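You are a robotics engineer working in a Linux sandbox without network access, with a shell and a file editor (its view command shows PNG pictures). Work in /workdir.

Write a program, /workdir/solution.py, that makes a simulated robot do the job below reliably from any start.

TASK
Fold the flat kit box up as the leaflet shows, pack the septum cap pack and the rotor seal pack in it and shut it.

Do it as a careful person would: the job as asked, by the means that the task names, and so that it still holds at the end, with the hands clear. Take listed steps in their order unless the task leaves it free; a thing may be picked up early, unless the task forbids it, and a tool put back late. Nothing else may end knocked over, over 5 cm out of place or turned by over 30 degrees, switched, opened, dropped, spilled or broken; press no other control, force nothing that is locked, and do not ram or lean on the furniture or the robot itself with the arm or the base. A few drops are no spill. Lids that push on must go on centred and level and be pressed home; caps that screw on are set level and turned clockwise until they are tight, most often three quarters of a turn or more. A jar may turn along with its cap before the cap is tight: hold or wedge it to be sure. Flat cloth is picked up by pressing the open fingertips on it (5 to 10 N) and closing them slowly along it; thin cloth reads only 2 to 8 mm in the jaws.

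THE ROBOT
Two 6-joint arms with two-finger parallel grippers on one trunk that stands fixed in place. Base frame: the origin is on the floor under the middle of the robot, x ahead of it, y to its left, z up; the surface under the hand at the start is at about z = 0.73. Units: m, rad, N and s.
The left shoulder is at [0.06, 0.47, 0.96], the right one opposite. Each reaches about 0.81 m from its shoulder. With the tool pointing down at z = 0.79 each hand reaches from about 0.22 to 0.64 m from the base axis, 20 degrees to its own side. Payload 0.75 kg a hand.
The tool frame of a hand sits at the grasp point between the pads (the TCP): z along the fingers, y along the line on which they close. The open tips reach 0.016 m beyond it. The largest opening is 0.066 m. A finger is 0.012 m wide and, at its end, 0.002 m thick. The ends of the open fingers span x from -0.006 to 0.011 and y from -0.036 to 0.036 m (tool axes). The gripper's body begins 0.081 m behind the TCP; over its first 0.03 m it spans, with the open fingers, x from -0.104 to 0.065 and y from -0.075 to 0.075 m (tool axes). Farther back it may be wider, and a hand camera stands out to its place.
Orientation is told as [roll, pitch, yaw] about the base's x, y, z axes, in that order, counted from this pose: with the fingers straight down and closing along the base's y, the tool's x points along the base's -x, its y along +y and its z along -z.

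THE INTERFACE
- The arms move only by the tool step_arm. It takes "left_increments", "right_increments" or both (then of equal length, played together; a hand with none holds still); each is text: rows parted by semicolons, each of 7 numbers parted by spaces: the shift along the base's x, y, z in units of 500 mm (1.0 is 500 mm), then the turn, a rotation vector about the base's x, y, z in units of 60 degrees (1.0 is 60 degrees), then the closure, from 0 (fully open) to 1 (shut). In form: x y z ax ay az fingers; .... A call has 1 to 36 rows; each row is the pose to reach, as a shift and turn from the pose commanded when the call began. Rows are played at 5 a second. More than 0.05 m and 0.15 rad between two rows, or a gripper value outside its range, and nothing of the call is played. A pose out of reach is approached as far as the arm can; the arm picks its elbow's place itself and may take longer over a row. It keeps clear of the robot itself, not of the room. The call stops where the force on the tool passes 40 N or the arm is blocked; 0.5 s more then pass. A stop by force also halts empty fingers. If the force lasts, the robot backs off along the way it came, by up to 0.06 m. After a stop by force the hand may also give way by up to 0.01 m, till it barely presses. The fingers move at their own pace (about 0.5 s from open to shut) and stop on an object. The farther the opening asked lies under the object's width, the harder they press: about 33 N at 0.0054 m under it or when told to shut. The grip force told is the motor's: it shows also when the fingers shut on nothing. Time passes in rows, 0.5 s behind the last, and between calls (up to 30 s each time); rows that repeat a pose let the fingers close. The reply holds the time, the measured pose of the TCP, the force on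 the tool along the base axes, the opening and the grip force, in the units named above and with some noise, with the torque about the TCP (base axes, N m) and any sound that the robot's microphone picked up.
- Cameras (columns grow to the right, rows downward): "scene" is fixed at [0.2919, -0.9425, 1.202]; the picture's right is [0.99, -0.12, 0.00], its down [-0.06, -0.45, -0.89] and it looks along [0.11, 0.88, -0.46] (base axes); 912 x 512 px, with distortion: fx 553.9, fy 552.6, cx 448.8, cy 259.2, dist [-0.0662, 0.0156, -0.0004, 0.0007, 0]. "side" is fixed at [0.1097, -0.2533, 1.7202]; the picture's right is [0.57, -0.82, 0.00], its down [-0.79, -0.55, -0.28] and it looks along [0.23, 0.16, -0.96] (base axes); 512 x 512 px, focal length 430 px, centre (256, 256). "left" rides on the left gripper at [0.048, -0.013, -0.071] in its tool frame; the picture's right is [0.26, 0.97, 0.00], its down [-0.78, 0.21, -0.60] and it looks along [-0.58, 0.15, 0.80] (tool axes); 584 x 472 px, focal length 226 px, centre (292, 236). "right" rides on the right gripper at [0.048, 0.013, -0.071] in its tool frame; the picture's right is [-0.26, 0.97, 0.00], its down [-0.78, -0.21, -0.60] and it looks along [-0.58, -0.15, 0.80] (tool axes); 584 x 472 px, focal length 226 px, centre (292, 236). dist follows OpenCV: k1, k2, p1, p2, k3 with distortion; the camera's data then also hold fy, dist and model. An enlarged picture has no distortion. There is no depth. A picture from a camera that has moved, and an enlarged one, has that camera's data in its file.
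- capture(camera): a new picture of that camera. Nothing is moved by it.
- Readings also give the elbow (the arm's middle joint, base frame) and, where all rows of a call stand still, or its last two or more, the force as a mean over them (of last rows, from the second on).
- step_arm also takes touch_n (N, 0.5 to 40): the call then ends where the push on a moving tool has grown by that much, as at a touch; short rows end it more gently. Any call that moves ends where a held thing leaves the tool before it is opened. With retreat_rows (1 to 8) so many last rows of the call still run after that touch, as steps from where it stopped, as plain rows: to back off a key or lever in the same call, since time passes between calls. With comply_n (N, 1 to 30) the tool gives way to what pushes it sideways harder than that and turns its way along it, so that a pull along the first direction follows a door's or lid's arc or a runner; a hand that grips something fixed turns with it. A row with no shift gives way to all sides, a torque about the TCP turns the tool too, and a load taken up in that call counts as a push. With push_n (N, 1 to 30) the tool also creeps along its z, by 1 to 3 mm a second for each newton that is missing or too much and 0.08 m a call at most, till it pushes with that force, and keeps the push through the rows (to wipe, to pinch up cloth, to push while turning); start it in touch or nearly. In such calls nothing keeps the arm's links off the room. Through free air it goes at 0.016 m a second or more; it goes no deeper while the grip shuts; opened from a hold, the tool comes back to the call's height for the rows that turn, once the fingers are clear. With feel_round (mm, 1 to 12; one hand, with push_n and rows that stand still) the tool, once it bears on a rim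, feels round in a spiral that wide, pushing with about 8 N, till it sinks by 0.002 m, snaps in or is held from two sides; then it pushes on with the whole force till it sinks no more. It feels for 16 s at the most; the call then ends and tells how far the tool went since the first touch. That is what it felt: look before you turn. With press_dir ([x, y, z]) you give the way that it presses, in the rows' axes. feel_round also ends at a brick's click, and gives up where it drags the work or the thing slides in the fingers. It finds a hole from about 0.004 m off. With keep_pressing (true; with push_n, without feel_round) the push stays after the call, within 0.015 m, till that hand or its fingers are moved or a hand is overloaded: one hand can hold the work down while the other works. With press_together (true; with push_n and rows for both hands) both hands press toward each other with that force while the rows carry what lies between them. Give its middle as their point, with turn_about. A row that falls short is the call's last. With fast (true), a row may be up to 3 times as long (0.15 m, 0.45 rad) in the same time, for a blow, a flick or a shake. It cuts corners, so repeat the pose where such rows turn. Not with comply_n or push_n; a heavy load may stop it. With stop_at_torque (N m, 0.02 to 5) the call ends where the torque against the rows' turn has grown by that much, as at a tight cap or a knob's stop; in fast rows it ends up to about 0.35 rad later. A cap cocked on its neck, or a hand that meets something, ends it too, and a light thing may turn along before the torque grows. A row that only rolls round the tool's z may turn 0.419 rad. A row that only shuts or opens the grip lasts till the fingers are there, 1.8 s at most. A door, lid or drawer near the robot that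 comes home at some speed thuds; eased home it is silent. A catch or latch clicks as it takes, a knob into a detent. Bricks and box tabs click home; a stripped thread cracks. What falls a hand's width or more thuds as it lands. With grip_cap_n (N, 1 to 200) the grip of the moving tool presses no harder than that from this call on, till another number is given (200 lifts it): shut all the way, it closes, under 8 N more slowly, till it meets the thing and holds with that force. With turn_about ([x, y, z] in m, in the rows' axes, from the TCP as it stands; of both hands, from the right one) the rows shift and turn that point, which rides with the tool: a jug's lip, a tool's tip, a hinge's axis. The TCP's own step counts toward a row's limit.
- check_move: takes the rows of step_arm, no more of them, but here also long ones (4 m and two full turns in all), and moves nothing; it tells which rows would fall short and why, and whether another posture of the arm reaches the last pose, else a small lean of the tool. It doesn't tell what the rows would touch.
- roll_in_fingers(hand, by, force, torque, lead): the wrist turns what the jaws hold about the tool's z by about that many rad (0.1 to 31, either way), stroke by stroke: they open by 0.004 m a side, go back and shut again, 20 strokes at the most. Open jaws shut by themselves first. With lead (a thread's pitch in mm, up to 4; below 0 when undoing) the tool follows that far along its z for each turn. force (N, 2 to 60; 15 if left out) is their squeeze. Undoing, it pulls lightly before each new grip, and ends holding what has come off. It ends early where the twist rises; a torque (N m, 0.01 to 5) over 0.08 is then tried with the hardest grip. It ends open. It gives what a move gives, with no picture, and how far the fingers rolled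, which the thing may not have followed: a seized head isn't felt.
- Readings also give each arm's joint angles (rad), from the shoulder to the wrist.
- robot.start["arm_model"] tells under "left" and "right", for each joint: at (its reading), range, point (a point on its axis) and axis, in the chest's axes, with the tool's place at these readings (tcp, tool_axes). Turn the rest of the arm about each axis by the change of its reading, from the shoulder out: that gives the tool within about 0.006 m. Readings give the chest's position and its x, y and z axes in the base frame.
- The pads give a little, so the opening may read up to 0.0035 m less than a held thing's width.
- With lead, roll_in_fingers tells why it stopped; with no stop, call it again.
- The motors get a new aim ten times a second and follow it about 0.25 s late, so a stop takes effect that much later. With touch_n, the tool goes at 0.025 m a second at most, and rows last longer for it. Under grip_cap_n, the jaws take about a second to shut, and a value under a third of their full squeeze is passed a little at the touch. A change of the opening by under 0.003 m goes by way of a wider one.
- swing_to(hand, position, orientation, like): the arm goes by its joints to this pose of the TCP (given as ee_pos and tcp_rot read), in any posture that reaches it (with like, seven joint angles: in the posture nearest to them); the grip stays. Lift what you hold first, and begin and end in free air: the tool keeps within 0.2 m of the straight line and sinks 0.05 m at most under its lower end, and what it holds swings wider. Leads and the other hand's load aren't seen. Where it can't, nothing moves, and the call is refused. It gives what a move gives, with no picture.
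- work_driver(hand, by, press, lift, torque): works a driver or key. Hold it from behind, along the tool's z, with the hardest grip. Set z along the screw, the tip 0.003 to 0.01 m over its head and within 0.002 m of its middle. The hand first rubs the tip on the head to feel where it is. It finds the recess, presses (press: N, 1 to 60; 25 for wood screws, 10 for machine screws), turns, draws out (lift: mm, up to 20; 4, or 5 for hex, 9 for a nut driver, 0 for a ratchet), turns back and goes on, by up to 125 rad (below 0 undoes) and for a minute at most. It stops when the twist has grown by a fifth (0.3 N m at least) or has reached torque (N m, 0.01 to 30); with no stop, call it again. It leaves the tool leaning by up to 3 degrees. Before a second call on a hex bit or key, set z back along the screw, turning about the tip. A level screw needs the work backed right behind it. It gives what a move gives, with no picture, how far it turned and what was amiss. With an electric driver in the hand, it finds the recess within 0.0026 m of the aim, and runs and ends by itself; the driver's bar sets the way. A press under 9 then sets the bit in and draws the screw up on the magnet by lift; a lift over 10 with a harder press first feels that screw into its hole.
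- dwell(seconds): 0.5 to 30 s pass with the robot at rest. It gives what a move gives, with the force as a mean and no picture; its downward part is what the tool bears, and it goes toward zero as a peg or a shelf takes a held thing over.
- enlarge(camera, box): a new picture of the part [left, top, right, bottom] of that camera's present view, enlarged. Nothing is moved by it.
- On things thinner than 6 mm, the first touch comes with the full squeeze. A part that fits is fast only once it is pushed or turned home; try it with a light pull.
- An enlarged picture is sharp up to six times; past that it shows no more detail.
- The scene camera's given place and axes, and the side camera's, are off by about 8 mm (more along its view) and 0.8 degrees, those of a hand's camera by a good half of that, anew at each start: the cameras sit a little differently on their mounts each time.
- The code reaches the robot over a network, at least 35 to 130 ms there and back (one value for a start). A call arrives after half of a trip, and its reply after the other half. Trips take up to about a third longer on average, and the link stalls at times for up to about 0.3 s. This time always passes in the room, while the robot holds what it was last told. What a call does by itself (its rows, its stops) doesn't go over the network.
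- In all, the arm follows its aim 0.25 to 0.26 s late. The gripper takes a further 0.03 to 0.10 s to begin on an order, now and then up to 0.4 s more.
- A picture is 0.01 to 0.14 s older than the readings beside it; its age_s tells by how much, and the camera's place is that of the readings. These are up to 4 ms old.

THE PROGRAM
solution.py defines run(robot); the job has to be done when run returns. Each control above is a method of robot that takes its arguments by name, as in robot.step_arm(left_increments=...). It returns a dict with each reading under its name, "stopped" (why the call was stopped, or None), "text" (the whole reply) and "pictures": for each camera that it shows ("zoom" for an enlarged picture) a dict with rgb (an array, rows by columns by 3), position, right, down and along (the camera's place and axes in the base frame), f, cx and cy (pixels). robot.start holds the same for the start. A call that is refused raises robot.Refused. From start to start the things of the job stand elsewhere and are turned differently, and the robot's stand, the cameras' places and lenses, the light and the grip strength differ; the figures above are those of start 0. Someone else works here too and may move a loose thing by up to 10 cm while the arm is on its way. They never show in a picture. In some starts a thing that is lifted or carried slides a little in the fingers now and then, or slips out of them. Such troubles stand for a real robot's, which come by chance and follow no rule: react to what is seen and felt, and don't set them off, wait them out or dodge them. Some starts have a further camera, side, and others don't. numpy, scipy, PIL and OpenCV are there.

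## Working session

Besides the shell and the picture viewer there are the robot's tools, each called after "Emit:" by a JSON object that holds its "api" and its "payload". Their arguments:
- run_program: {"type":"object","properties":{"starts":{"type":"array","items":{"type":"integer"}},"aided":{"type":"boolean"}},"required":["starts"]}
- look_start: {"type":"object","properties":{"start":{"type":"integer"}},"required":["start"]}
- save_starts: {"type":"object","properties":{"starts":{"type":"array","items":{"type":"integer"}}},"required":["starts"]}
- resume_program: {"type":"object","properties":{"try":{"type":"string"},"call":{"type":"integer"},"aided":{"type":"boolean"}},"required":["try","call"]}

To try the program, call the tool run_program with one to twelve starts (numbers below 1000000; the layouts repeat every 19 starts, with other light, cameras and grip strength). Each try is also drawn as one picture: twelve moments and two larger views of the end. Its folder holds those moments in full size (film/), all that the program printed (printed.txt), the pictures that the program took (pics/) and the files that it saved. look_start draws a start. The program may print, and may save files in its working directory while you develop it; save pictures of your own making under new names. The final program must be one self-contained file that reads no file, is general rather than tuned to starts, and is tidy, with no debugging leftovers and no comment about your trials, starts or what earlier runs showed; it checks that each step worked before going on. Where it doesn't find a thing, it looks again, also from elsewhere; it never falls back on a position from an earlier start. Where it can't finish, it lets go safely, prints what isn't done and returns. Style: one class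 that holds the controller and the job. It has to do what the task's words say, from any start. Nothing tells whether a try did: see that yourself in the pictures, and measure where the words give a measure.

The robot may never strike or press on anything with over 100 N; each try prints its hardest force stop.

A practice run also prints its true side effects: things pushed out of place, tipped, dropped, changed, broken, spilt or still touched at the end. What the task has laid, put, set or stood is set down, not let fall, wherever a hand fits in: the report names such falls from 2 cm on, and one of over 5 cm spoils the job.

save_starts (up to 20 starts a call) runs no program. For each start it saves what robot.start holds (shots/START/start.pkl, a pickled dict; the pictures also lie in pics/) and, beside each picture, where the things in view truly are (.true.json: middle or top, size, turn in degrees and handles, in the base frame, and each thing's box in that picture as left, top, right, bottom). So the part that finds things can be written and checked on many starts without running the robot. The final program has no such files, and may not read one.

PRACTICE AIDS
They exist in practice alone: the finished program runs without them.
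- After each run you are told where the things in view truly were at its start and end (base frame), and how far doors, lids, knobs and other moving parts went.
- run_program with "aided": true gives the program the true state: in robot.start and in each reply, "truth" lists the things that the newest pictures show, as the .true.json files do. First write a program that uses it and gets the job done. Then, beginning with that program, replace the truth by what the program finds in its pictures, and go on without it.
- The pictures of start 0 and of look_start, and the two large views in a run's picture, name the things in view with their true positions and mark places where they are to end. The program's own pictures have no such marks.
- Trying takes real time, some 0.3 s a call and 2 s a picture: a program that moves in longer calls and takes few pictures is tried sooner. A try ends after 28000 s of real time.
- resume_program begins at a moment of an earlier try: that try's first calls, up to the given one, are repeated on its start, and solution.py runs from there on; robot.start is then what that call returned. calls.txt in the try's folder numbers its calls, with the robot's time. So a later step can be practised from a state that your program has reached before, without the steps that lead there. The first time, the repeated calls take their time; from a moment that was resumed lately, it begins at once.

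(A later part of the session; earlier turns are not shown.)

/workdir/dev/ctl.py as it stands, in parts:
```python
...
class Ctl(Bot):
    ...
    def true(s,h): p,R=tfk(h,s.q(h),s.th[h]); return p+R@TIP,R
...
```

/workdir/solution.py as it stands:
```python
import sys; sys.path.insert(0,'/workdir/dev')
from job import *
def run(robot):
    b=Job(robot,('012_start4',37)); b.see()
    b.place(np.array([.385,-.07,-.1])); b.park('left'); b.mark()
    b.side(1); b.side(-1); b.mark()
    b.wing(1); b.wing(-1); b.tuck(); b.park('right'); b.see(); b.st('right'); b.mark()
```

View /workdir/start0/pics/000_scene.png

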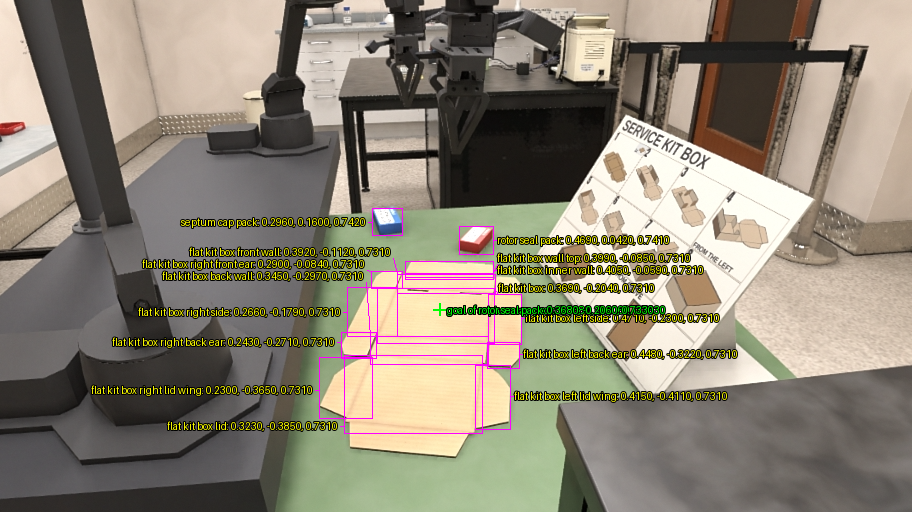

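```bash
cd /workdir; cat dev/sim.py; cat dev/t1.py; cat dev/dry.py; cat dev/mont.py; python -c "
import json
J=json.load(open('shots/4/pics/000_scene.true.json'))
for t in J['things']: print(t)
" | cut -c1-420
```

```text
# rough local physics model with the robot's interface (no pictures)
import sys,os,runpy,mujoco; sys.path.insert(0,'/workdir/dev')
from ctl import *
from scipy.spatial import ConvexHull
S=lambda v:' '.join(f'{x:.6g}' for x in np.ravel(v))
FING=[(x,y,0) for x in(-3.5,8.5) for y in(0,1.5)]+[(x,y,62) for x in(-22,27) for y in(0,24)]+[(x,y,72) for x in(-25,30) for y in(0,24)]+[(x,y,90) for x in(-12,16) for y in(0,22)]
HAND={'rail':((-25,25),(-70,70),(88,125)),'cam':((32,65),(-28,28),(85,110)),'d405':((-108,-58),(-23,23),(113,160)),'neck':((-60,30),(-30,30),(125,216))}
LEN={'front':163,'top':157,'inner':157,'back':162,'lid':154,'flap':143,'side':136,'fear':43,'bear':43,'wing':119}
KH=.03/np.radians(15)/136
def build(pose,ang0={},packs=None,mu=.35):
    A='';W=''
    def panel(n):
        nonlocal A
        par,p,d,poly=PAN[n]; P=np.array(poly,float)
        if n=='inner': P=P[np.abs(P[:,1]-176)>.1]
        V=np.array([(*q,z) for q in P for z in(0,3)])/1000
        A+=f'<mesh name="{n}" vertex="{S(V)}"/>'; s=f'<geom name="{n}" type="mesh" mesh="{n}" density="170" friction="{mu}"/>'
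        if par: k=KH*LEN[n.strip("+-")]; s=f'<joint name="{n}" pos="{S([p[0]/1000,p[1]/1000,.0015])}" axis="{d[1]} {-d[0]} 0" stiffness="{k}" damping="{k*.03}" armature="2e-5" range="-1 3.1"/>'+s
        else: s='<freejoint name="box"/>'+s
        for c in PAN:
            if PAN[c][0]==n: s+=panel(c)
        return f'<body name="{n}"'+(f' pos="{pose[0]} {pose[1]} .73" euler="0 0 {pose[2]}"' if not par else '')+f'>{s}</body>'
    W+=panel('base'); E='';U=''
    for i,(sz,p) in enumerate(zip(((.045,.024,.012),(.039,.021,.011)),packs or((.56,.2,0),(.56,.12,0)))):
        W+=f'<body name="pack{i}" pos="{p[0]} {p[1]} {.73+sz[2]}" euler="0 0 {p[2]}"><freejoint/><geom name="pack{i}" type="box" size="{S(sz)}" mass=".04" friction=".5"/></body>'
    for sy in(1,-1): A+=f'<mesh name="f{sy}" vertex="{S([(x/1e3,sy*y/1e3,.016-h/1e3) for x,y,h in FING])}"/>'
    for h in SH:
        g=SG[h]; J=lambda i,ax:f'<joint name="{h}{i}" axis="{ax}" frictionloss="{BAND[i]*KJ[i]*1.1}" damping="{KJ[i]*.06}" armature="{KJ[i]*.0008}" solreffriction=".004 1" solimpfriction=".9995 .9999 .001"/>'
        I=lambda m:f'<inertial pos="0 0 .05" mass="{m}" diaginertia=".002 .002 .002"/>'
        H=''.join(f'<geom name="{h}_{n}" type="box" pos="{S([np.mean(x)/1e3,np.mean(y)/1e3,.016-np.mean(z)/1e3])}" size="{S([np.ptp(v)/2e3 for v in(x,y,z)])}" mass=".02"/>' for n,(x,y,z) in HAND.items())
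        for sy in(1,-1): H+=f'<body name="{h}f{sy}" gravcomp="1"><joint name="{h}f{sy}" type="slide" axis="0 {sy} 0" range="0 .0335" damping="60" armature=".3"/><geom name="{h}_f{sy}" type="mesh" mesh="f{sy}" mass=".03" friction="1"/></body>'
        b=lambda p:f'<body gravcomp="1" pos="{S(p)}">'
        W+=b(SH[h])+J(0,f'0 0 {g}')+J(1,'0 1 0')+I(.8)+b([.06,0,.3])+J(2,'0 1 0')+I(.5)+f'<geom name="{h}_fore" type="capsule" size=".028" fromto="0 0 0 0 0 .29" contype="2" conaffinity="2"/>'+b([0,0,LF])+J(3,f'0 0 {g}')+J(4,'0 1 0')+J(5,f'0 0 {g}')+I(.3)+f'<body name="{h}" gravcomp="1" pos="0 0 {LW}">{H}</body></body></body></body>'
        E+=f'<joint joint1="{h}f1" joint2="{h}f-1" solref=".004 1"/>'
        U+=''.join(f'<position joint="{h}{i}" kp="{KJ[i]}"/>' for i in range(6))+f'<position joint="{h}f1" kp="12000" forcerange="-50 50"/>'
    X=''.join(f'<exclude body1="{h}f1" body2="{h}f-1"/>' for h in SH)
    return mujoco.MjModel.from_xml_string(f'''<mujoco><compiler angle="radian"/><option timestep=".001" cone="elliptic" impratio="10" integrator="implicitfast"/><default><geom solref=".004 1" solimp=".97 .99 .001"/></default><asset>{A}</asset>
<worldbody><geom name="table" type="box" pos=".6 0 .68" size=".4 1 .05" friction="{mu}"/><geom name="platform" type="box" pos="0 0 .79" size=".18 .7 .04"/>{W}</worldbody><contact>{X}</contact><equality>{E}</equality><actuator>{U}</actuator></mujoco>''')
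class Sim:
    class Refused(Exception): pass
    def __init__(s,pose=(.36,-.02,0),rest={},packs=None,mu=.35,err=None):
        s.m=build(pose,packs=packs,mu=mu); s.d=mujoco.MjData(s.m); m,d=s.m,s.d; s.N=[n for n in PAN if n!='base']; s.ia=np.array([m.joint(n).qposadr[0] for n in s.N])
        s.rest=np.radians([rest.get(n,0.) for n in s.N]); d.qpos[s.ia]=s.rest; s.ja={h:m.joint(h+'0').qposadr[0] for h in SH}; s.cmd={}; s.frames=[]; s.calls=0; s.latch=False
        s.err={h:np.zeros(6) for h in SH}; s.aim=np.zeros(14); s.touch={}; s.cap_n={}
        for i,h in enumerate(SH):
            p=np.array([.33,-.3*SG[h],.95]); q=ik(h,p,R0); d.qpos[s.ja[h]:s.ja[h]+6]=q; s.aim[i*7:i*7+6]=q; s.cmd[h]=fk(h,q); d.ctrl[i*7:i*7+6]=q
        s.f=s.aim.copy(); mujoco.mj_forward(m,d); s.start=s.out()
    def run(s,T,goal=None):
        m,d=s.m,s.d; n=round(T/.01); a0=s.aim.copy(); goal=a0 if goal is None else goal
        for k in range(n):
            s.aim=a0+(goal-a0)*(k+1)/n; s.aim[[6,13]]=goal[[6,13]]; s.f+=(s.aim-s.f)*.08; c=s.f.copy()
            for i,h in enumerate(SH): c[i*7:i*7+6]+=sag(c[i*7:i*7+6])+s.err[h]
            d.ctrl[:]=c; a=d.qpos[s.ia]; s.rest+=.02*(np.maximum(0,.6*(a-.21)-s.rest)+.5*np.minimum(0,a+.38-s.rest)); m.qpos_spring[s.ia]=s.rest
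            i=[s.N.index(n) for n in('front','top','inner')]
            if not s.latch and np.abs(np.degrees(a[i])-90).max()<25 and abs(np.degrees(a[i]).sum()-270)<6 and abs(np.degrees(a[i[0]])-90)<6: s.latch=True; print('latch',d.time)
            if s.latch:
                m.qpos_spring[s.ia[i]]=np.pi/2
                for n_ in('front','top','inner'): m.jnt_stiffness[m.joint(n_).id]=5; m.dof_damping[m.joint(n_).dofadr[0]]=.1
            mujoco.mj_step(m,d,10)
            if k%5==0:
                f=np.zeros(6)
                for j in range(d.ncon):
                    g=sorted(m.geom(int(x)).name for x in d.contact.geom[j]); hs=[x for x in g if '_' in x]
                    if hs and(len(hs)==2 or any(x[-2:] not in('f1','-1') for x in hs) or 'platform' in g): mujoco.mj_contactForce(m,d,j,f); key=(s.calls+1,*g); s.touch[key]=max(s.touch.get(key,0),f[0])
    def force(s,h):
        F=np.zeros(3); f=np.zeros(6); m,d=s.m,s.d
        for j in range(d.ncon):
            for sg,g in zip((-1,1),d.contact.geom[j]):
                if m.geom(int(g)).name.startswith(h+'_'): mujoco.mj_contactForce(m,d,j,f); F+=sg*d.contact.frame[j].reshape(3,3).T@f[:3]
        return F
    def out(s,**k):
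        m,d=s.m,s.d; r=dict(time_s=d.time,stopped=None,text='',**k)
        for i,h in enumerate(SH):
            q=d.qpos[s.ja[h]:s.ja[h]+6]-s.err[h]; p,R=fk(h,q); r.update({h+'_ee_pos':list(p),h+'_tcp_rot':list(R2rpy(R)),h+'_joint angles':list(np.insert(q,2,0)),h+'_contact_force':list(s.force(h)),h+'_gripper_width':2*d.qpos[s.ja[h]+6],h+'_grip_force':abs(d.actuator_force[i*7+6])/2})
        R=d.body('base').xmat.reshape(3,3); o=d.body('base').xpos
        T=[dict(name='flat kit box',centre=list(o+R[:,2]*.0015),yaw=np.degrees(np.arctan2(R[1,0],R[0,0]))+180,tilt=round(np.degrees(np.arccos(min(1,R[2,2])))))]
        for n,a in zip(s.N,d.qpos[s.ia]): T.append(dict(name='flat kit box '+TRUE[n],now=np.degrees(a),pivot=list(d.body(n).xpos+d.body(n).xmat.reshape(3,3)@[PIV[n.strip('+-')][0]/1000*(-1 if n[-1]=='-' else 1),PIV[n.strip('+-')][1]/1000,.0015])))
        for i,n in enumerate(('septum cap pack','rotor seal pack')): Q=d.body(f'pack{i}').xmat; T.append(dict(name=n,centre=list(d.body(f'pack{i}').xpos),yaw=np.degrees(np.arctan2(Q[3],Q[0]))))
        r['truth']=T; return r
    def step_arm(s,**k):
        A={h:np.array([[float(x) for x in r.split()] for r in k[h+'_increments'].split(';')]) for h in SH if h+'_increments' in k}; c0=dict(s.cmd)
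        for i,h in enumerate(SH):
            if h in A and 'grip_cap_n' in k: s.m.actuator_forcerange[i*7+6]=np.array([-2,2])*min(25,k['grip_cap_n'])
        for j in range(len(next(iter(A.values())))):
            goal=s.aim.copy()
            for i,h in enumerate(SH):
                if h in A:
                    a=A[h][j]; s.cmd[h]=(c0[h][0]+a[:3]*.5,rv(a[3:6]*np.pi/3)@c0[h][1]); q=ik(h,*s.cmd[h]); assert q is not None and margin(h,*s.cmd[h])>0,('unreachable',h,q)
                    goal[i*7:i*7+6]=q; goal[i*7+6]=.033*(1-a[6])-(.002 if a[6]>.99 else 0)
            s.run(.2,goal)
        s.run(.5); s.calls+=1; return s.out()
    def dwell(s,seconds): s.run(min(seconds,2)); s.calls+=1; return s.out()
    def capture(s,camera): s.calls+=1; return s.out(pictures={camera:None})
    def render(s,c,az=-60,el=35,dist=.6,half=.17,W=380,H=300):
        m,d=s.m,s.d; e=np.array([cosd(el)*cosd(az),cosd(el)*sind(az),sind(el)]); r=unit(np.cross([0,0,1],e)); u=np.cross(e,r); o=np.asarray(c,float)+e*dist
        x,y=np.meshgrid(np.linspace(-1,1,W)*half,np.linspace(1,-1,H)*half*H/W); V=x[...,None]*r+y[...,None]*u-e*dist; V/=np.linalg.norm(V,axis=2)[...,None]
        g=np.zeros(W*H,np.int32); D=np.zeros(W*H); Nn=np.zeros(W*H*3); grp=np.array([1,1,1,0,0,0],np.uint8); m.geom_group[m.geom('platform').id]=4
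        mujoco.mj_multiRay(m,d,o,V.ravel(),grp,1,-1,g,D,Nn,W*H,10)
        col=np.array([(110,110,190) if n.startswith('left') else (190,120,110) if n.startswith('right') else (90,140,90) if n=='table' else (220,220,220) if 'pack' in n else (90,200,250) if 'ear' in n else (140,200,215) if 'wing' in n or n in('flap','top') else (120,180,230) for n in(m.geom(i).name for i in range(m.ngeom))]+[(255,255,255)],float)
        im=(col[g]*(.55+.45*np.abs(Nn.reshape(-1,3)@unit([.3,-.5,.8])))[:,None]).reshape(H,W,3); g=g.reshape(H,W); im[(g!=np.roll(g,1,0))|(g!=np.roll(g,1,1))]*=.5
        return im.astype(np.uint8)
    def snap(s,tag,c,**k):
        im=s.render(c,**k); cv2.putText(im,str(tag),(4,14),0,.5,(0,0,0),1); s.frames.append(im)
    def finish(s,cols=4):
        for k,v in s.touch.items():
            if v>0: print('TOUCH',k,round(v,1))
        F=s.frames
        if F: F=F+[F[0]*0]*(-len(F)%cols); cv2.imwrite('/workdir/tmp/a.png',np.vstack([np.hstack(F[i:i+cols]) for i in range(0,len(F),cols)]))
def local(**k):
    os.makedirs('/workdir/tmp/dry',exist_ok=True); os.chdir('/workdir/tmp/dry'); r=Sim(**k); b=Ctl(r); b.logf=sys.stdout; return r,b
def localjob(view={},c=(0,0,30),**k):
    from job import Job
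    os.makedirs('/workdir/tmp/dry',exist_ok=True); os.chdir('/workdir/tmp/dry'); r=Sim(**k); b=Job(r); b.logf=sys.stdout; b.see(); b.snap=lambda tag:r.snap(tag,b.B.p(*c),**view); return r,b
from sim import *
r,b=localjob(dict(az=80,el=20,half=.22),pose=(.373,-.091,.28))
b.place(np.array([.385,-.07,-.1])); b.park('left')
b.side(1); b.side(-1); b.wing(1);b.wing(-1); b.tuck()
r.finish()
# kinematic dry run of solution.py: python dev/dry.py START [RUN MARK]
import sys,os,runpy; sys.path.insert(0,'/workdir/dev')
from ctl import *
class Mock:
    class Refused(Exception): pass
    def __init__(s,n,state=None):
        s.start=pickle.load(open(f'/workdir/shots/{n%19}/start.pkl','rb')); s.pics=s.start['pictures']; s.T={}
        for c in('side','scene','left','right'):
            for t in json.load(open(f'/workdir/shots/{n%19}/pics/000_{c}.true.json'))['things']: s.T[t['name']]=t
        s.start['truth']=list(s.T.values()); s.r={k:v for k,v in s.start.items() if k!='pictures'}; s.calls=0
        s.cmd={h:(np.array(s.r[h+'_ee_pos']),rpy2R(s.r[h+'_tcp_rot'])) for h in('left','right')}
        if state:
            M=pickle.load(open(f'/workdir/runs/{state[0]}/marks.pkl','rb'))[int(state[1])]; s.r['truth']=list(M['T'].values())
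            for h in s.cmd: s.set(h,*M['cmd'][h],M['g'][h])
            s.start=dict(s.r)
    def set(s,h,p,R,g=None):
        q=ik(h,p,R)
        if q is None or margin(h,p,R)<0: print('DRY: unreachable',h,p,q); return
        s.cmd[h]=(p,R); q=q+sag(q); p,R=fk(h,q); s.r[h+'_ee_pos']=list(p); s.r[h+'_tcp_rot']=list(R2rpy(R)); s.r[h+'_joint angles']=list(np.insert(q,2,0))
        if g is not None: s.r[h+'_gripper_width']=.066*(1-g)
    def out(s,dt=.7,**k): s.calls+=1; s.r['time_s']+=dt; return dict(s.r,stopped=None,text='',**k)
    def step_arm(s,**k):
        for h in s.cmd:
            if h+'_increments' in k:
                A=np.array([[float(x) for x in r.split()] for r in k[h+'_increments'].split(';')]); assert len(A)<=36 and (A[:,6]>=0).all() and (A[:,6]<=1).all(); p,R=s.cmd[h]
                for a in A: s.set(h,p+a[:3]*.5,rv(a[3:6]*np.pi/3)@R,a[6])
        return s.out(.6+.2*len(A))
    def swing_to(s,hand,position,orientation,like=None): s.set(hand,np.array(position),rpy2R(orientation)); return s.out(3)
    def dwell(s,seconds): return s.out(seconds)
    def capture(s,camera): return s.out(.1,pictures={camera:s.pics[camera]})
    def enlarge(s,camera,box): return s.out(.1,pictures={'zoom':s.pics[camera]})
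if __name__=='__main__':
    m=Mock(int(sys.argv[1]),sys.argv[2:4]); os.makedirs('/workdir/tmp/dry',exist_ok=True); os.chdir('/workdir/tmp/dry'); open('log.txt','w'); t=m.r['time_s']
    runpy.run_path('/workdir/solution.py')['run'](m); print('dry ok: calls',m.calls,'time',round(m.r['time_s']-t))
import sys,glob,cv2,numpy as np
# usage: mont.py run pattern cols height [from to]
run=sorted(glob.glob('/workdir/runs/'+sys.argv[1]+'*'))[-1] if sys.argv[1]!='last' else sorted(glob.glob('/workdir/runs/*'))[-1]
fs=sorted(f for p in sys.argv[2].split(',') for f in glob.glob(run+'/'+(p if '/' in p else 'pics/*'+p+'*')+'.png'))
cols=int(sys.argv[3]);H=int(sys.argv[4])
if len(sys.argv)>5: fs=eval('fs['+sys.argv[5]+']')
ims=[]
for f in fs:
    im=cv2.imread(f); im=cv2.resize(im,(round(im.shape[1]*H/im.shape[0]),H),interpolation=cv2.INTER_AREA)
    cv2.putText(im,f.split('/')[-1][:-4],(4,16),0,.55,(0,0,255),2); ims.append(im)
rows=[np.hstack(ims[i:i+cols]) for i in range(0,len(ims),cols)];W=max(r.shape[1] for r in rows)
cv2.imwrite('/workdir/tmp/a.png',np.vstack([np.pad(r,((0,0),(0,W-r.shape[1]),(0,0))) for r in rows])); print(run,len(fs))
{'name': 'flat kit box', 'centre': [0.373, -0.091, 0.731], 'size': [0.163, 0.143, 0.003], 'yaw': -164.0, 'tilt': 0, 'foot_top_z': [0.73, 0.733], 'box': [343, 301, 482, 362]}
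{'name': 'septum cap pack', 'centre': [0.349, 0.176, 0.742], 'size': [0.09, 0.048, 0.024], 'yaw': -64.0, 'tilt': 0, 'foot_top_z': [0.73, 0.754], 'box': [364, 245, 410, 275]}
{'name': 'flat kit box inside', 'top': [0.374, -0.093, 0.733], 'size': [0.136, 0.106], 'yaw': -164.0}
{'name': 'rotor seal pack', 'centre': [0.469, 0.15, 0.741], 'size': [0.078, 0.042, 0.022], 'yaw': 113.0, 'tilt': 0, 'foot_top_z': [0.73, 0.752], 'box': [433, 249, 474, 276]}
{'name': 'flat kit box right side', 'centre': [0.272, -0.121, 0.731], 'moves': 'turns', 'axis': [-0.28, 0.96, 0.0], 'pivot': [0.295, -0.114, 0.731], 'now': -0.0, 'shut_open': [90.0, 0.0], 'box': [313, 319, 371, 368]}
{'name': 'flat kit box front wall', 'centre': [0.346, 0.001, 0.731], 'moves': 'turns', 'axis': [0.96, 0.28, 0.0], 'pivot': [0.353, -0.023, 0.731], 'now': -0.0, 'shut_open': [90.0, 0.0], 'box': [335, 290, 443, 319]}
{'name': 'flat kit box back wall', 'centre': [0.4, -0.183, 0.731], 'moves': 'turns', 'axis': [-0.96, -0.28, 0.0], 'pivot': [0.393, -0.16, 0.731], 'now': -0.0, 'shut_open': [90.0, 0.0], 'box': [372, 338, 498, 380]}
{'name': 'flat kit box right front ear', 'centre': [0.245, -0.027, 0.731], 'handles': [[0.242, -0.004, 0.731]], 'moves': 'turns', 'axis': [0.96, 0.28, 0.0], 'pivot': [0.252, -0.056, 0.731], 'now': -0.0, 'shut_open': [90.0, 0.0], 'box': [309, 303, 342, 324]}
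{'name': 'flat kit box right back ear', 'centre': [0.298, -0.212, 0.731], 'handles': [[0.308, -0.231, 0.731]], 'moves': 'turns', 'axis': [-0.96, -0.28, 0.0], 'pivot': [0.29, -0.187, 0.731], 'now': 0.0, 'shut_open': [90.0, 0.0], 'box': [338, 360, 382, 387]}
{'name': 'flat kit box wall top', 'centre': [0.339, 0.027, 0.731], 'moves': 'turns', 'axis': [0.96, 0.28, 0.0], 'pivot': [0.34, 0.023, 0.731], 'now': -0.0, 'shut_open': [90.0, 0.0], 'box': [336, 289, 429, 305]}
{'name': 'flat kit box left side', 'centre': [0.475, -0.062, 0.731], 'moves': 'turns', 'axis': [0.28, -0.96, 0.0], 'pivot': [0.451, -0.069, 0.731], 'now': -0.0, 'shut_open': [90.0, 0.0], 'box': [444, 297, 511, 338]}
{'name': 'flat kit box inner wall', 'centre': [0.331, 0.053, 0.731], 'handles': [[0.327, 0.068, 0.731]], 'moves': 'turns', 'axis': [0.96, 0.28, 0.0], 'pivot': [0.338, 0.03, 0.731], 'now': 0.0, 'shut_open': [90.0, 0.0], 'box': [331, 279, 428, 303]}
{'name': 'flat kit box left front ear', 'centre': [0.447, 0.032, 0.731], 'handles': [[0.432, 0.051, 0.731]], 'moves': 'turns', 'axis': [0.96, 0.28, 0.0], 'pivot': [0.456, 0.004, 0.731], 'now': -0.0, 'shut_open': [90.0, 0.0], 'box': [432, 285, 469, 301]}
{'name': 'flat kit box left back ear', 'centre': [0.501, -0.153, 0.731], 'handles': [[0.497, -0.176, 0.731]], 'moves': 'turns', 'axis': [-0.96, -0.28, 0.0], 'pivot': [0.494, -0.127, 0.731], 'now': 0.0, 'shut_open': [90.0, 0.0], 'box': [484, 331, 523, 355]}
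{'name': 'flat kit box lid', 'centre': [0.425, -0.27, 0.731], 'moves': 'turns', 'axis': [-0.96, -0.28, 0.0], 'pivot': [0.407, -0.206, 0.731], 'now': 0.0, 'shut_open': [90.0, 0.0], 'box': [387, 354, 548, 437]}
{'name': 'flat kit box right lid wing', 'centre': [0.335, -0.3, 0.731], 'handles': [[0.324, -0.314, 0.731]], 'moves': 'turns', 'axis': [-0.28, 0.96, 0.0], 'pivot': [0.351, -0.292, 0.731], 'now': 0.0, 'shut_open': [90.0, 0.0], 'box': [369, 380, 423, 435]}
```

```bash
cd /workdir; cut -c1-170 runs/022_start4/log.txt | head -40; echo; cut -c1-150 runs/030_start4/log.txt | head -50
```

```text
[50, 50] 0.05 1.0
[48] 0.048 0.8999999999999915
[48] 0.048 0.7999999999999972
[46] 0.0458 1.3000000000000114
[46, 46, 46] 0.0458 1.0999999999999943
[42.8] 0.0428 1.2999999999999972
[44] 0.0437 1.2000000000000028
[44] 0.0437 0.7999999999999972
[43, 42, 41, 40, 39, 38] 0.0387 2.1000000000000085
[38] 0.0387 0.7999999999999972
51 83.5 down r [-101.8  -33.     1.5] des [-98.9 -30.    1.5] dR [-0.6  0.5  0.1] F [-5. -6. 25.] w 66.1 0  [-0.  0.  1.] 0
53 85.0 -3 r [-102.6  -32.     1.5] des [-97.8 -30.    1.4] dR [-0.6  0.6  0.8] F [-5. -7. 17.] w 62.1 6  [-2. -0.  1.] 0
55 86.5 -2 r [-101.5  -31.8    1.6] des [-99.4 -30.    2. ] dR [-0.4  0.4  0.3] F [-4. -6. 15.] w 59.9 8 side-=1 [-2. -0.  1.] 0
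57 88.0 -1 r [-101.5  -31.7    2. ] des [-101.   -30.     2.5] dR [-0.4  0.1  0.4] F [-0. -0. 15.] w 59.5 17 side-=2 [-2.  1.  1.] 0
59 90.0 0 r [-103.3  -31.6    2.6] des [-102.6  -30.     3. ] dR [-0.5  0.2  0.4] F [-0. -1. 17.] w 53.6 8 side-=4 [-1.  1.  1.] 0
60 91.5 25 r [-101.2  -31.1   11.1] des [-100.1  -30.    12.1] dR [-1.  -0.9  0.8] F [-11. -11.  19.] w 52.1 4 side-=24 [0. 1. 1.] 0
61 92.5 35 r [-98.9 -31.   14.1] des [-98.1 -30.   15.9] dR [-1.2 -1.1  1.7] F [-13. -11.  20.] w 50.2 10 side-=33 [0. 1. 1.] 0
62 93.8 45 r [-96.7 -31.   17.5] des [-95.5 -30.   19.3] dR [-1.4 -1.6  2.4] F [-14. -10.  21.] w 49.3 8 side-=43 [1. 2. 1.] 0
63 95.4 50 r [-94.7 -30.5  19. ] des [-94.  -30.   20.8] dR [-1.4 -1.7  2.8] F [-10.  -6.  20.] w 48.1 6 side-=47 [1. 2. 1.] 0
MARK 65 
67 98.0 rel r [-101.   -28.4   13.4] des [-98.9 -30.   12.9] dR [-0.3  0.   0.2] F [ 6. 10. -6.] w 65.8 0 front=1 side-=21 [10.  3.  2.] 0
MARK 67 
68 98.7 low r [-94.9 -28.4   5.7] des [-95. -30.   4.] dR [ 0.  -0.3  0.1] F [3. 2. 4.] w 65.8 0 front=1 side-=21 [0. 0. 2.] 0
70 101.4 pinch r [-78.6 -26.3  35.3] des [-81.5 -30.   28.1] dR [ 0.5 -0.7  0.2] F [1. 1. 7.] w 2.3 10 side-=88 [4. 2. 1.] 0
MARK 71 
72 102.2 90 r [-79.1 -27.   34.9] des [-81.5 -30.   28.1] dR [ 0.3 -0.6  0.3] F [1. 1. 7.] w 2.3 10 side-=88 [4. 2. 1.] 0
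73 103.8 rel r [-81.9 -29.5  28.4] des [-82.4 -30.   28.1] dR [-0. -0.  0.] F [ 8.  9. -5.] w 46.7 0 side-=46 [13.  0.  2.] 0
75 106.5 105 r [-66.4 -29.9  38.6] des [-74.6 -30.   27.2] dR [ 0.7 -1.5 -0.5] F [-6. -9. 15.] w 5.9 29 side-=72 [29. -0.  1.] 0
76 108.5 rel r [-83.8 -28.7  27.8] des [-82.4 -30.   28.1] dR [ 0.1 -0.1 -0. ] F [ 8.  9. -6.] w 46.0 0 side-=46 [29. -0.  1.] 0
78 111.8 120 r [-57.5 -29.1  41.3] des [-68.2 -30.   24.5] dR [ 0.7 -1.8 -0.7] F [-5. -8. 18.] w 5.7 29 side-=87 [28. -0.  1.] 0
79 113.9 rel r [-79.1 -29.6  26.7] des [-79.2 -30.   28. ] dR [-0.3 -0.2  0.1] F [ 9.  9. -6.] w 45.9 0 side-=47 [28. -0.  1.] 0
81 117.8 135 r [-48.1 -28.4  40.2] des [-62.7 -30.   20.3] dR [ 1.3 -3.  -1.1] F [-2. -4. 20.] w 6.4 29 side-=100 [28.  1.  1.] 0
82 120.0 rel r [-73.2 -28.5  24.4] des [-72.4 -30.   26.5] dR [-0.2 -0.   0.4] F [ 9. 11. -6.] w 46.1 0 side-=51 [28.  1.  1.] 0
85 144.4 20s r [-62.3 -29.4  37.3] des [-72.4 -30.   26.5] dR [ 0.8 -1.9 -0.6] F [ 1. -0.  0.] w 45.8 0 side-=51 [29. -0.  1.] 0
87 175.0 50s r [-62.8 -29.5  36.3] des [-72.4 -30.   26.5] dR [ 0.6 -1.8 -0.4] F [-1.  0.  0.] w 45.8 0 side-=51 [29. -0.  1.] 0
MARK 87 

place err [array([30., 17.]), array([-10.,  13.])]
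place err [array([5., 7.]), array([ 5., -6.])]
place err [array([-1., -1.]), array([ 5., -7.])]
placed [ 0.3926 -0.0784  0.0397]
MARK 54 
   press 16 10 [12. 11. 13.]
60 closed r e [ 1  0 -1] dR [-0.3 -0.2 -0.3] F [-10  -9  13] w 56.9 5  [-1  0] 
61 lifted r e [-4 -2 -4] dR [ 2.2  2.  -3.4] F [ 5  5 15] w 47.9 0 side+=7 [-2  0] 
   press 13 10 [ 4.  5. 10.]
69 closed r e [-3  4  0] dR [0.6 0.  0. ] F [ 3  8 15] w 55.5 0  [0 0] 
70 lifted r e [-1  3 -4] dR [-0.6 -3.7  3.1] F [-10  -4  20] w 47.3 0 side-=11 [0 0] 
MARK 72 
   press 19 8 [-4. -2.  9.]
78 closed r e [ 2  0 -1] dR [-0.1 -0.2 -0.1] F [-5 -2  6] w 55.7 1  [0 0] 
79 lifted r e [-3 -1 -4] dR [ 0.4  1.4 -1.2] F [ 0  0 17] w 41.6 0  [ 0 -1] 
   press 18 9 [ 1.  1. 17.]
87 closed r e [-2  2  3] dR [ 0.1  0.2 -0.2] F [-2  1 23] w 56.0 1  [1 0] 
88 lifted r e [-1  2 -3] dR [-0.5 -1.4  1.2] F [-15  -3  17] w 43.7 0  [1 0] 
   press 21 7 [-4. -1. 12.]
96 closed r e [-2 -4 -1] dR [-0.4  0.6  0. ] F [-8 -3 16] w 55.9 0  [0 0] 
97 lifted r e [-1 -1 -4] dR [ 1.6  0.6 -2.4] F [ -7 -10  14] w 40.8 0 flap=13 [0 4] 
101  r e [ 2 -1  1] dR [ 0.1 -0.2  0.3] F [ 0  0 -7] w 66.0 0  [0 0] 
MARK 101 
```

```bash
cd /workdir; cut -c1-150 runs/027_start4/log.txt | head -40; echo; cut -c1-150 runs/028_start4/log.txt | head -40
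```

```text
41 73.8 down r [  85.5 -200.2    0.1] des [  85.9 -200.     1.5] dR [-0.1 -0.1  0. ] F [-8. -3. 21.] w 64.2 0  [0. 0. 1.] 0
42 80.2 closed r [  85.8 -199.5    0.3] des [  84.5 -200.     1.4] dR [-0.  -0.7 -0.1] F [8. 3. 8.] w 60.2 7  [-0. -1.  2.] 0
43 81.8 10 r [  74.1 -200.4    2.8] des [  79.5 -200.     5. ] dR [ 0.2  0.9 -0.7] F [15.  5. 12.] w 58.5 7 wing+=8 [-9. -1.  2.] 0
44 84.0 30 r [  61.2 -201.1    7.6] des [  73.4 -200.    11.9] dR [-0.1  2.1 -1. ] F [ 1.  1. 17.] w 40.0 0 wing+=6 [-12.  -1.   2.] 0
  TEXT 45 right hand out of reach, approached as far as the arm can: row 5 (row 5: the arm can't take that pose from this posture; short by 0.004 m an
45 85.6 60 r [  56.9 -200.6   12.6] des [  60.5 -200.    19.8] dR [ 1.2  7.  -1.2] F [5. 3. 4.] w 38.7 0 wing+=6 [-12.  -1.   2.] 0
51 95.5 down r [102.  -45.8   0.4] des [ 99.2 -40.    1.5] dR [-0.  -0.6 -0.1] F [11.  8. 12.] w 65.6 0 wing+=6 [0. 0. 2.] 0
52 101.0 closed r [ 94.7 -47.6   0.3] des [ 97.8 -40.    1.4] dR [-0.1 -0.3 -0.1] F [15. 11.  6.] w 58.8 8 wing+=6 [-4. -1.  1.] 0
53 102.6 10 r [ 75.1 -45.3   3.6] des [ 93.4 -40.    5.8] dR [ 1.1  2.6 -0.3] F [14. 10.  7.] w 56.2 5 side+=6 wing+=6 [-25.   0.   1.] 0
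54 104.4 30 r [ 51.2 -43.8   8.8] des [ 86.8 -40.   14.1] dR [3.  5.5 0.7] F [9. 7. 4.] w 42.2 0 wing+=6 [-41.   2.   1.] 0
55 107.8 60 r [ 16.1 -38.6  13.5] des [ 72.3 -40.   23.7] dR [ 4.1 15.6  3.9] F [12. 10. 21.] w 37.9 0 wing+=6 [-70.   7.   1.] 0
  stopped: 56 stopped in row 2 (right hand): the force on the tool passed its limit at 45 N (the readings are from after the
  TEXT 57 stops so far: 1, the hardest at 45 N
  TEXT 58 stops so far: 1, the hardest at 45 N
  TEXT 59 stops so far: 1, the hardest at 45 N
  TEXT 60 stops so far: 1, the hardest at 45 N
  stopped: 61 stopped in row 2 (right hand): the force on the tool passed its limit at 40 N (the readings are from after the
61 117.2 down r [  -5.1 -263.1    1.7] des [  -5.1 -263.1    1.7] dR [0. 0. 0.] F [1. 0. 4.] w 66.1 0 side+=1 wing+=6 [0. 0. 1.] 0
  stopped: 62 stopped in row 2 (right hand): the force on the tool passed its limit at 48 N (the readings are from after the
62 118.4 closed r [  -5.2 -264.4    1.8] des [  -5.2 -264.4    1.8] dR [0. 0. 0.] F [-2.  0.  2.] w 63.0 0 side+=1 wing+=6 [0. 0. 1.] 0
  stopped: 63 stopped in row 3 (right hand): the force on the tool passed its limit at 51 N (the readings are from after the
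63 119.4 10 r [  -4.2 -266.9    1.8] des [  -4.2 -266.9    1.8] dR [0. 0. 0.] F [0. 0. 4.] w 57.0 0 side+=1 wing+=6 [0. 0. 1.] 0
  TEXT 64 stops so far: 4, the hardest at 51 N
64 121.4 30 r [  -0.7 -246.7    6.5] des [   0.  -247.    11.7] dR [ 3.7  1.2 -2. ] F [ -2. -12.  26.] w 37.5 0 flap=1 side+=1 wing+=6 [ 2. 13.  2.] 0
  TEXT 65 stops so far: 4, the hardest at 51 N
65 123.1 60 r [  -3.6 -235.7   12. ] des [  -0.  -234.2   19.4] dR [ 4.5  2.7 -3.2] F [  4. -15.  31.] w 36.1 0 flap=1 side+=1 wing+=6 [ 2. 21.  2.] 0
  stopped: 66 stopped in row 1 (right hand): the force on the tool passed its limit at 58 N (the readings are from after the
  TEXT 67 stops so far: 5, the hardest at 58 N
  TEXT 68 stops so far: 5, the hardest at 58 N
  TEXT 69 right hand out of reach, approached as far as the arm can: row 19 (row 19: the arm would meet the robot's body; short by 0.003 m and 0.052 r
  TEXT 70 right hand out of reach, approached as far as the arm can: row 1 (row 1: the arm would meet the robot's body; short by 0.022 m and 0.017 rad
  TEXT 71 right hand out of reach, approached as far as the arm can: row 1 (row 1: the arm would meet the robot's body; short by 0.021 m and 0.122 rad
71 132.0 down r [ -71.  -212.3   83.1] des [ -85.9 -200.     1.5] dR [ -4.3   4.1 -20.1] F [ 5.  6. -3.] w 66.1 0 flap=1 side+=1 wing+=6 [0. 0. 2.] 0
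  TEXT 72 stops so far: 5, the hardest at 58 N
72 134.7 closed r [ -68.9 -215.7   82.6] des [ -84.5 -200.     1.4] dR [ -5.    3.1 -20.1] F [-2. -2. -2.] w 55.1 0 flap=1 side+=1 wing+=6 [0. 0. 2.] 
  TEXT 73 stops so far: 5, the hardest at 58 N
73 136.3 10 r [ -42.3 -229.5   76. ] des [ -82. -200.    5.] dR [-10.9  -4.1 -19.7] F [-6. -6.  0.] w 40.8 0 flap=1 side+=1 wing+=6 [0. 0. 2.] 0
  TEXT 74 stops so far: 5, the hardest at 58 N
74 138.1 30 r [ -33.5 -239.2   59. ] des [ -75.9 -200.    11.9] dR [-19.6  -7.5 -16.7] F [-7. -5.  1.] w 40.8 0 flap=1 side+=1 wing+=6 [0. 0. 2.] 0
  TEXT 75 stops so far: 5, the hardest at 58 N

41 73.1 down r [ 99.7 -40.2   1. ] des [ 99.2 -40.    1.5] dR [-0.1 -0.2 -0.1] F [-4. -2. 19.] w 64.1 0  [0. 0. 1.] 0
42 79.5 closed r [ 98.4 -40.1   0.2] des [ 97.8 -40.    1.4] dR [ 0.2 -0.6 -0.1] F [12. 10.  9.] w 59.6 6  [-0. -1.  1.] 0
44 80.7 6 r [ 98.5 -39.6   3.5] des [ 99.2 -40.    4.1] dR [ 0.  -0.  -0.1] F [12. 10. 11.] w 59.4 5 side+=6 [-0. -1.  1.] 0
46 82.4 14 r [ 98.  -40.3   6.9] des [ 98.7 -40.    7.5] dR [ 0.6 -0.  -0.2] F [13. 11.  9.] w 59.0 8 side+=14 [-0. -1.  1.] 0
48 83.6 22 r [ 96.7 -41.    9.7] des [ 97.8 -40.   10.9] dR [ 0.6  0.6 -0.3] F [11. 10.  9.] w 58.2 6 side+=21 [-1. -1.  1.] 0
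50 85.3 30 r [ 94.1 -41.1  13.1] des [ 96.4 -40.   14.1] dR [ 0.8  0.3 -0.6] F [11. 10.  9.] w 57.2 6 side+=29 [-1. -1.  1.] 0
52 87.2 40 r [ 85.9 -41.1  12.4] des [ 94.1 -40.   17.8] dR [ 0.8  1.4 -1.4] F [1. 2. 9.] w 39.0 0 side+=9 [-0. -1.  1.] 0
59 95.2 down r [-103.6  -24.     1.1] des [-99.2 -20.    1.5] dR [-0.6  0.8  0.8] F [-10. -16.  26.] w 66.0 0 side+=9 [0. 0. 1.] 0
60 97.1 closed r [-98.8 -22.    1.5] des [-97.8 -20.    1.4] dR [-0.3  0.8 -0.6] F [ -7. -11.  20.] w 57.6 6 side+=9 [2. 1. 1.] 0
62 98.3 6 r [-98.3 -22.    3.4] des [-100.2  -20.     4.1] dR [-0.2 -0.  -0.7] F [ -6. -10.  16.] w 57.7 6 side+=9 side-=5 [2. 1. 1.] 0
64 99.5 14 r [-98.5 -21.7   6.5] des [-99.7 -20.    7.5] dR [-0.5 -0.1 -0.6] F [-8. -9. 14.] w 57.1 6 side+=9 side-=13 [2. 1. 1.] 0
66 101.2 22 r [-96.7 -22.   10.2] des [-98.8 -20.   10.9] dR [-0.6 -0.5 -0.1] F [ -8. -10.  13.] w 56.5 7 side+=9 side-=20 [2. 1. 1.] 0
68 102.4 30 r [-92.1 -22.6  10.1] des [-97.4 -20.   14.1] dR [-0.4 -1.1  1.2] F [-5. -6.  8.] w 40.7 0 side+=9 side-=4 [-1.  1.  1.] 0
70 103.8 40 r [-91.3 -23.   12.3] des [-95.1 -20.   17.8] dR [-0.8 -1.6  1.7] F [-8. -7.  7.] w 40.0 0 side+=9 side-=4 [-2.  1.  1.] 0
```

```bash
cd /workdir; ls runs/012_start4 runs/012_start4/pics | head -40; cat runs/012_start4/solution.py 2>/dev/null; cut -c1-140 runs/012_start4/log.txt | head -24; python - <<'E'
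import json,numpy as np
for i in range(19):
    T={}
    for c in('side','scene'):
        try:
            for t in json.load(open(f'/workdir/shots/{i}/pics/000_{c}.true.json'))['things']: T[t['name']]=t
        except Exception as e: pass
    f=lambda n:(T[n]['centre'][:2],T[n]['yaw']) if n in T else None
    b=f('flat kit box'); print(i,b[0],(b[1]+360)%360-180,f('septum cap pack'),f('rotor seal pack'),[ (n,T[n].get('centre')) for n in T if 'box' not in n and 'pack' not in n])
E
```

```text
runs/012_start4:
calls.txt
film
film.png
hist.pkl
log.txt
marks.pkl
pics
printed.txt
solution.py

runs/012_start4/pics:
000_left.json
000_left.png
000_right.json
000_right.png
000_scene.json
000_scene.png
000_side.json
000_side.png
003_side.json
003_side.png
005_right.json
005_right.png
008_right.json
008_right.png
011_right.json
011_right.png
013_right.json
013_right.png
016_right.json
016_right.png
018_right.json
018_right.png
021_right.json
021_right.png
023_right.json
023_right.png
027_left.json
027_left.png
import sys; sys.path.insert(0,'/workdir/dev')
from ctl import *
def run(robot):
    b=Ctl(robot); B=TB(b)
    b.swing('right',np.array([.33,-.3,.95]),R0); b.swing('left',np.array([.33,.3,.95]),R0); b.cap('side'); B=TB(b)
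    for h,sg in(('right',-1),('left',1)):
        y0=-70 if h=='right' else 110
        for x,y,z,tl,az,ro in [(0,0,150,10,50,0),(-30,0,110,15,0,60),(40,20,90,25,60,120),(20,-50,80,25,130,70),(-40,-10,70,20,90,-20),(60,-20,70,30,80,-60),(-60,0,60,10,20,30),(30,0,60,30,20,80)]:
            t=B.p(x,y0-sg*y,z); R=aim(tl,-sg*az,-sg*ro)
            while not b.ok(h,t,R): t=t+unit((SH[h]-t)*[1,1,0])*.01; b.log('in')
            b.jmv(h,t,R); b.observe(h,B.pose)
        b.jmv(h,np.array([.33,sg*.3,.95]),R0,g=1); b.log((b.th[h]*1000).round())
    b.mark(); b.save()
obs right 233 [-0.2  0.6  7.4] [ 0.3 -0.  -1.9] qerr [ 2.  4. -1.  4.  6.  3.]
obs right 183 [-3.5  4.1  1.2] [ 0.2 -0.4  0.2] qerr [ 2.  6.  4. -2.  2. -3.]
obs right 142 [ 2.9 -2.1  0.1] [-0.4 -0.2 -0. ] qerr [ 1.  7. -5. -5.  5.  4.]
obs right 167 [ 1.2 -1.8 -0.8] [ 0.2 -0.2 -0.2] qerr [-2.  8. -6. -2.  6. -2.]
obs right 224 [0.3 0.8 0.8] [-0.1  0.2  0.2] qerr [-0.  1.  7.  3.  2.  4.]
obs right 150 [-1.6  1.   0.3] [-0.2 -0.2 -0.3] qerr [-0.  3.  1. -6.  6.  4.]
obs right 160 [ 0.5 -0.1 -0.1] [ 0.1 -0.1  0.1] qerr [ 0.  7.  4.  5. -5. -5.]
obs right 120 [-1.3  0.1 -0.1] [-0.1 -0.5 -0.4] qerr [  6.   7.  -7.  12.   5. -19.]
[  3.   0.  -0. -14. -13.  41.  -1.  -0.  -8.   1.   1.   1.  -3.   1.   0.   1.   4.]
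obs left 155 [-1.7  2.6  1.2] [2.7 0.  1.6] qerr [ 3. 12. -6. -1.  2. -3.]
obs left 251 [ 1.3  6.2 -0.7] [-0.1 -0.2 -0. ] qerr [-0.  1.  4.  3.  3. -4.]
obs left 235 [-1.6 -0.5 -1.3] [ 0.6  0.4 -0.3] qerr [ 1. 14.  4. -9. -0.  6.]
obs left 271 [ 2.2  1.  -1.2] [ 0.5 -0.3  0.2] qerr [-1.  5. -3. -5.  4.  1.]
obs left 177 [-0.3 -0.4 -0.1] [ 0.2 -0.  -0. ] qerr [-3. 12.  4. -1.  3. -3.]
obs left 154 [-0.4 -0.9  0.3] [ 0.2 -0.2  0. ] qerr [ -2.   7.   8.   7.  -4. -11.]
obs left 234 [0.2 0.3 0.2] [-0.1  0.1  0.2] qerr [ 2.  6. -7.  2.  5. -2.]
obs left 202 [-0.6  0.4  0.1] [-0.  -0.1 -0.1] qerr [ 0. 13.  2.  6.  1. -8.]
[ 13.  -3.   2. -39.  36.  52.   6.  -3.  -2.  -1.  -1.  -1.   7.  -1.   1.   3.   3.]
MARK 37 
0 [0.369, -0.204] -14.0 ([0.296, 0.16], -82.0) ([0.469, 0.042], -121.0) []
1 [0.268, -0.072] 24.0 ([0.282, 0.207], -74.0) ([0.413, 0.157], -144.0) []
2 [0.344, -0.124] 6.0 ([0.287, 0.228], -24.0) ([0.401, 0.102], 4.0) [('leaflet', [0.646, -0.232, 0.863])]
3 [0.435, -0.11] 22.0 ([0.421, 0.172], -133.0) ([0.609, 0.12], -55.0) []
4 [0.373, -0.091] 16.0 ([0.349, 0.176], -64.0) ([0.469, 0.15], 113.0) []
5 [0.384, -0.14] 5.0 ([0.327, 0.1], 64.0) ([0.436, 0.144], 30.0) []
6 [0.45, -0.219] 8.0 ([0.371, 0.101], 8.0) ([0.567, 0.024], 174.0) [('leaflet', [0.734, -0.268, 0.863])]
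7 [0.314, -0.146] -27.0 ([0.339, 0.104], 122.0) ([0.528, 0.025], 5.0) []
8 [0.406, -0.063] -40.0 ([0.445, 0.341], 94.0) ([0.517, 0.163], 29.0) []
9 [0.457, -0.093] -11.0 ([0.358, 0.098], -7.0) ([0.581, 0.123], 123.0) []
10 [0.459, -0.098] 21.0 ([0.424, 0.173], -160.0) ([0.634, 0.172], -68.0) []
11 [0.357, 0.07] -16.0 ([0.233, 0.299], -103.0) ([0.373, 0.338], 168.0) []
12 [0.377, -0.137] 4.0 ([0.311, 0.181], -87.0) ([0.507, 0.129], -42.0) []
13 [0.404, -0.046] -30.0 ([0.307, 0.26], 5.0) ([0.509, 0.184], 24.0) []
14 [0.41, -0.068] 31.0 ([0.336, 0.181], -97.0) ([0.566, 0.088], 160.0) []
15 [0.457, -0.07] 11.0 ([0.431, 0.152], 116.0) ([0.559, 0.223], -54.0) []
16 [0.486, -0.168] 3.0 ([0.399, 0.053], -108.0) ([0.312, 0.101], -106.0) []
17 [0.353, -0.066] 6.0 ([0.425, 0.221], -114.0) ([0.517, 0.133], 91.0) []
18 [0.43, -0.132] 25.0 ([0.432, 0.195], -142.0) ([0.567, 0.091], -169.0) []
```

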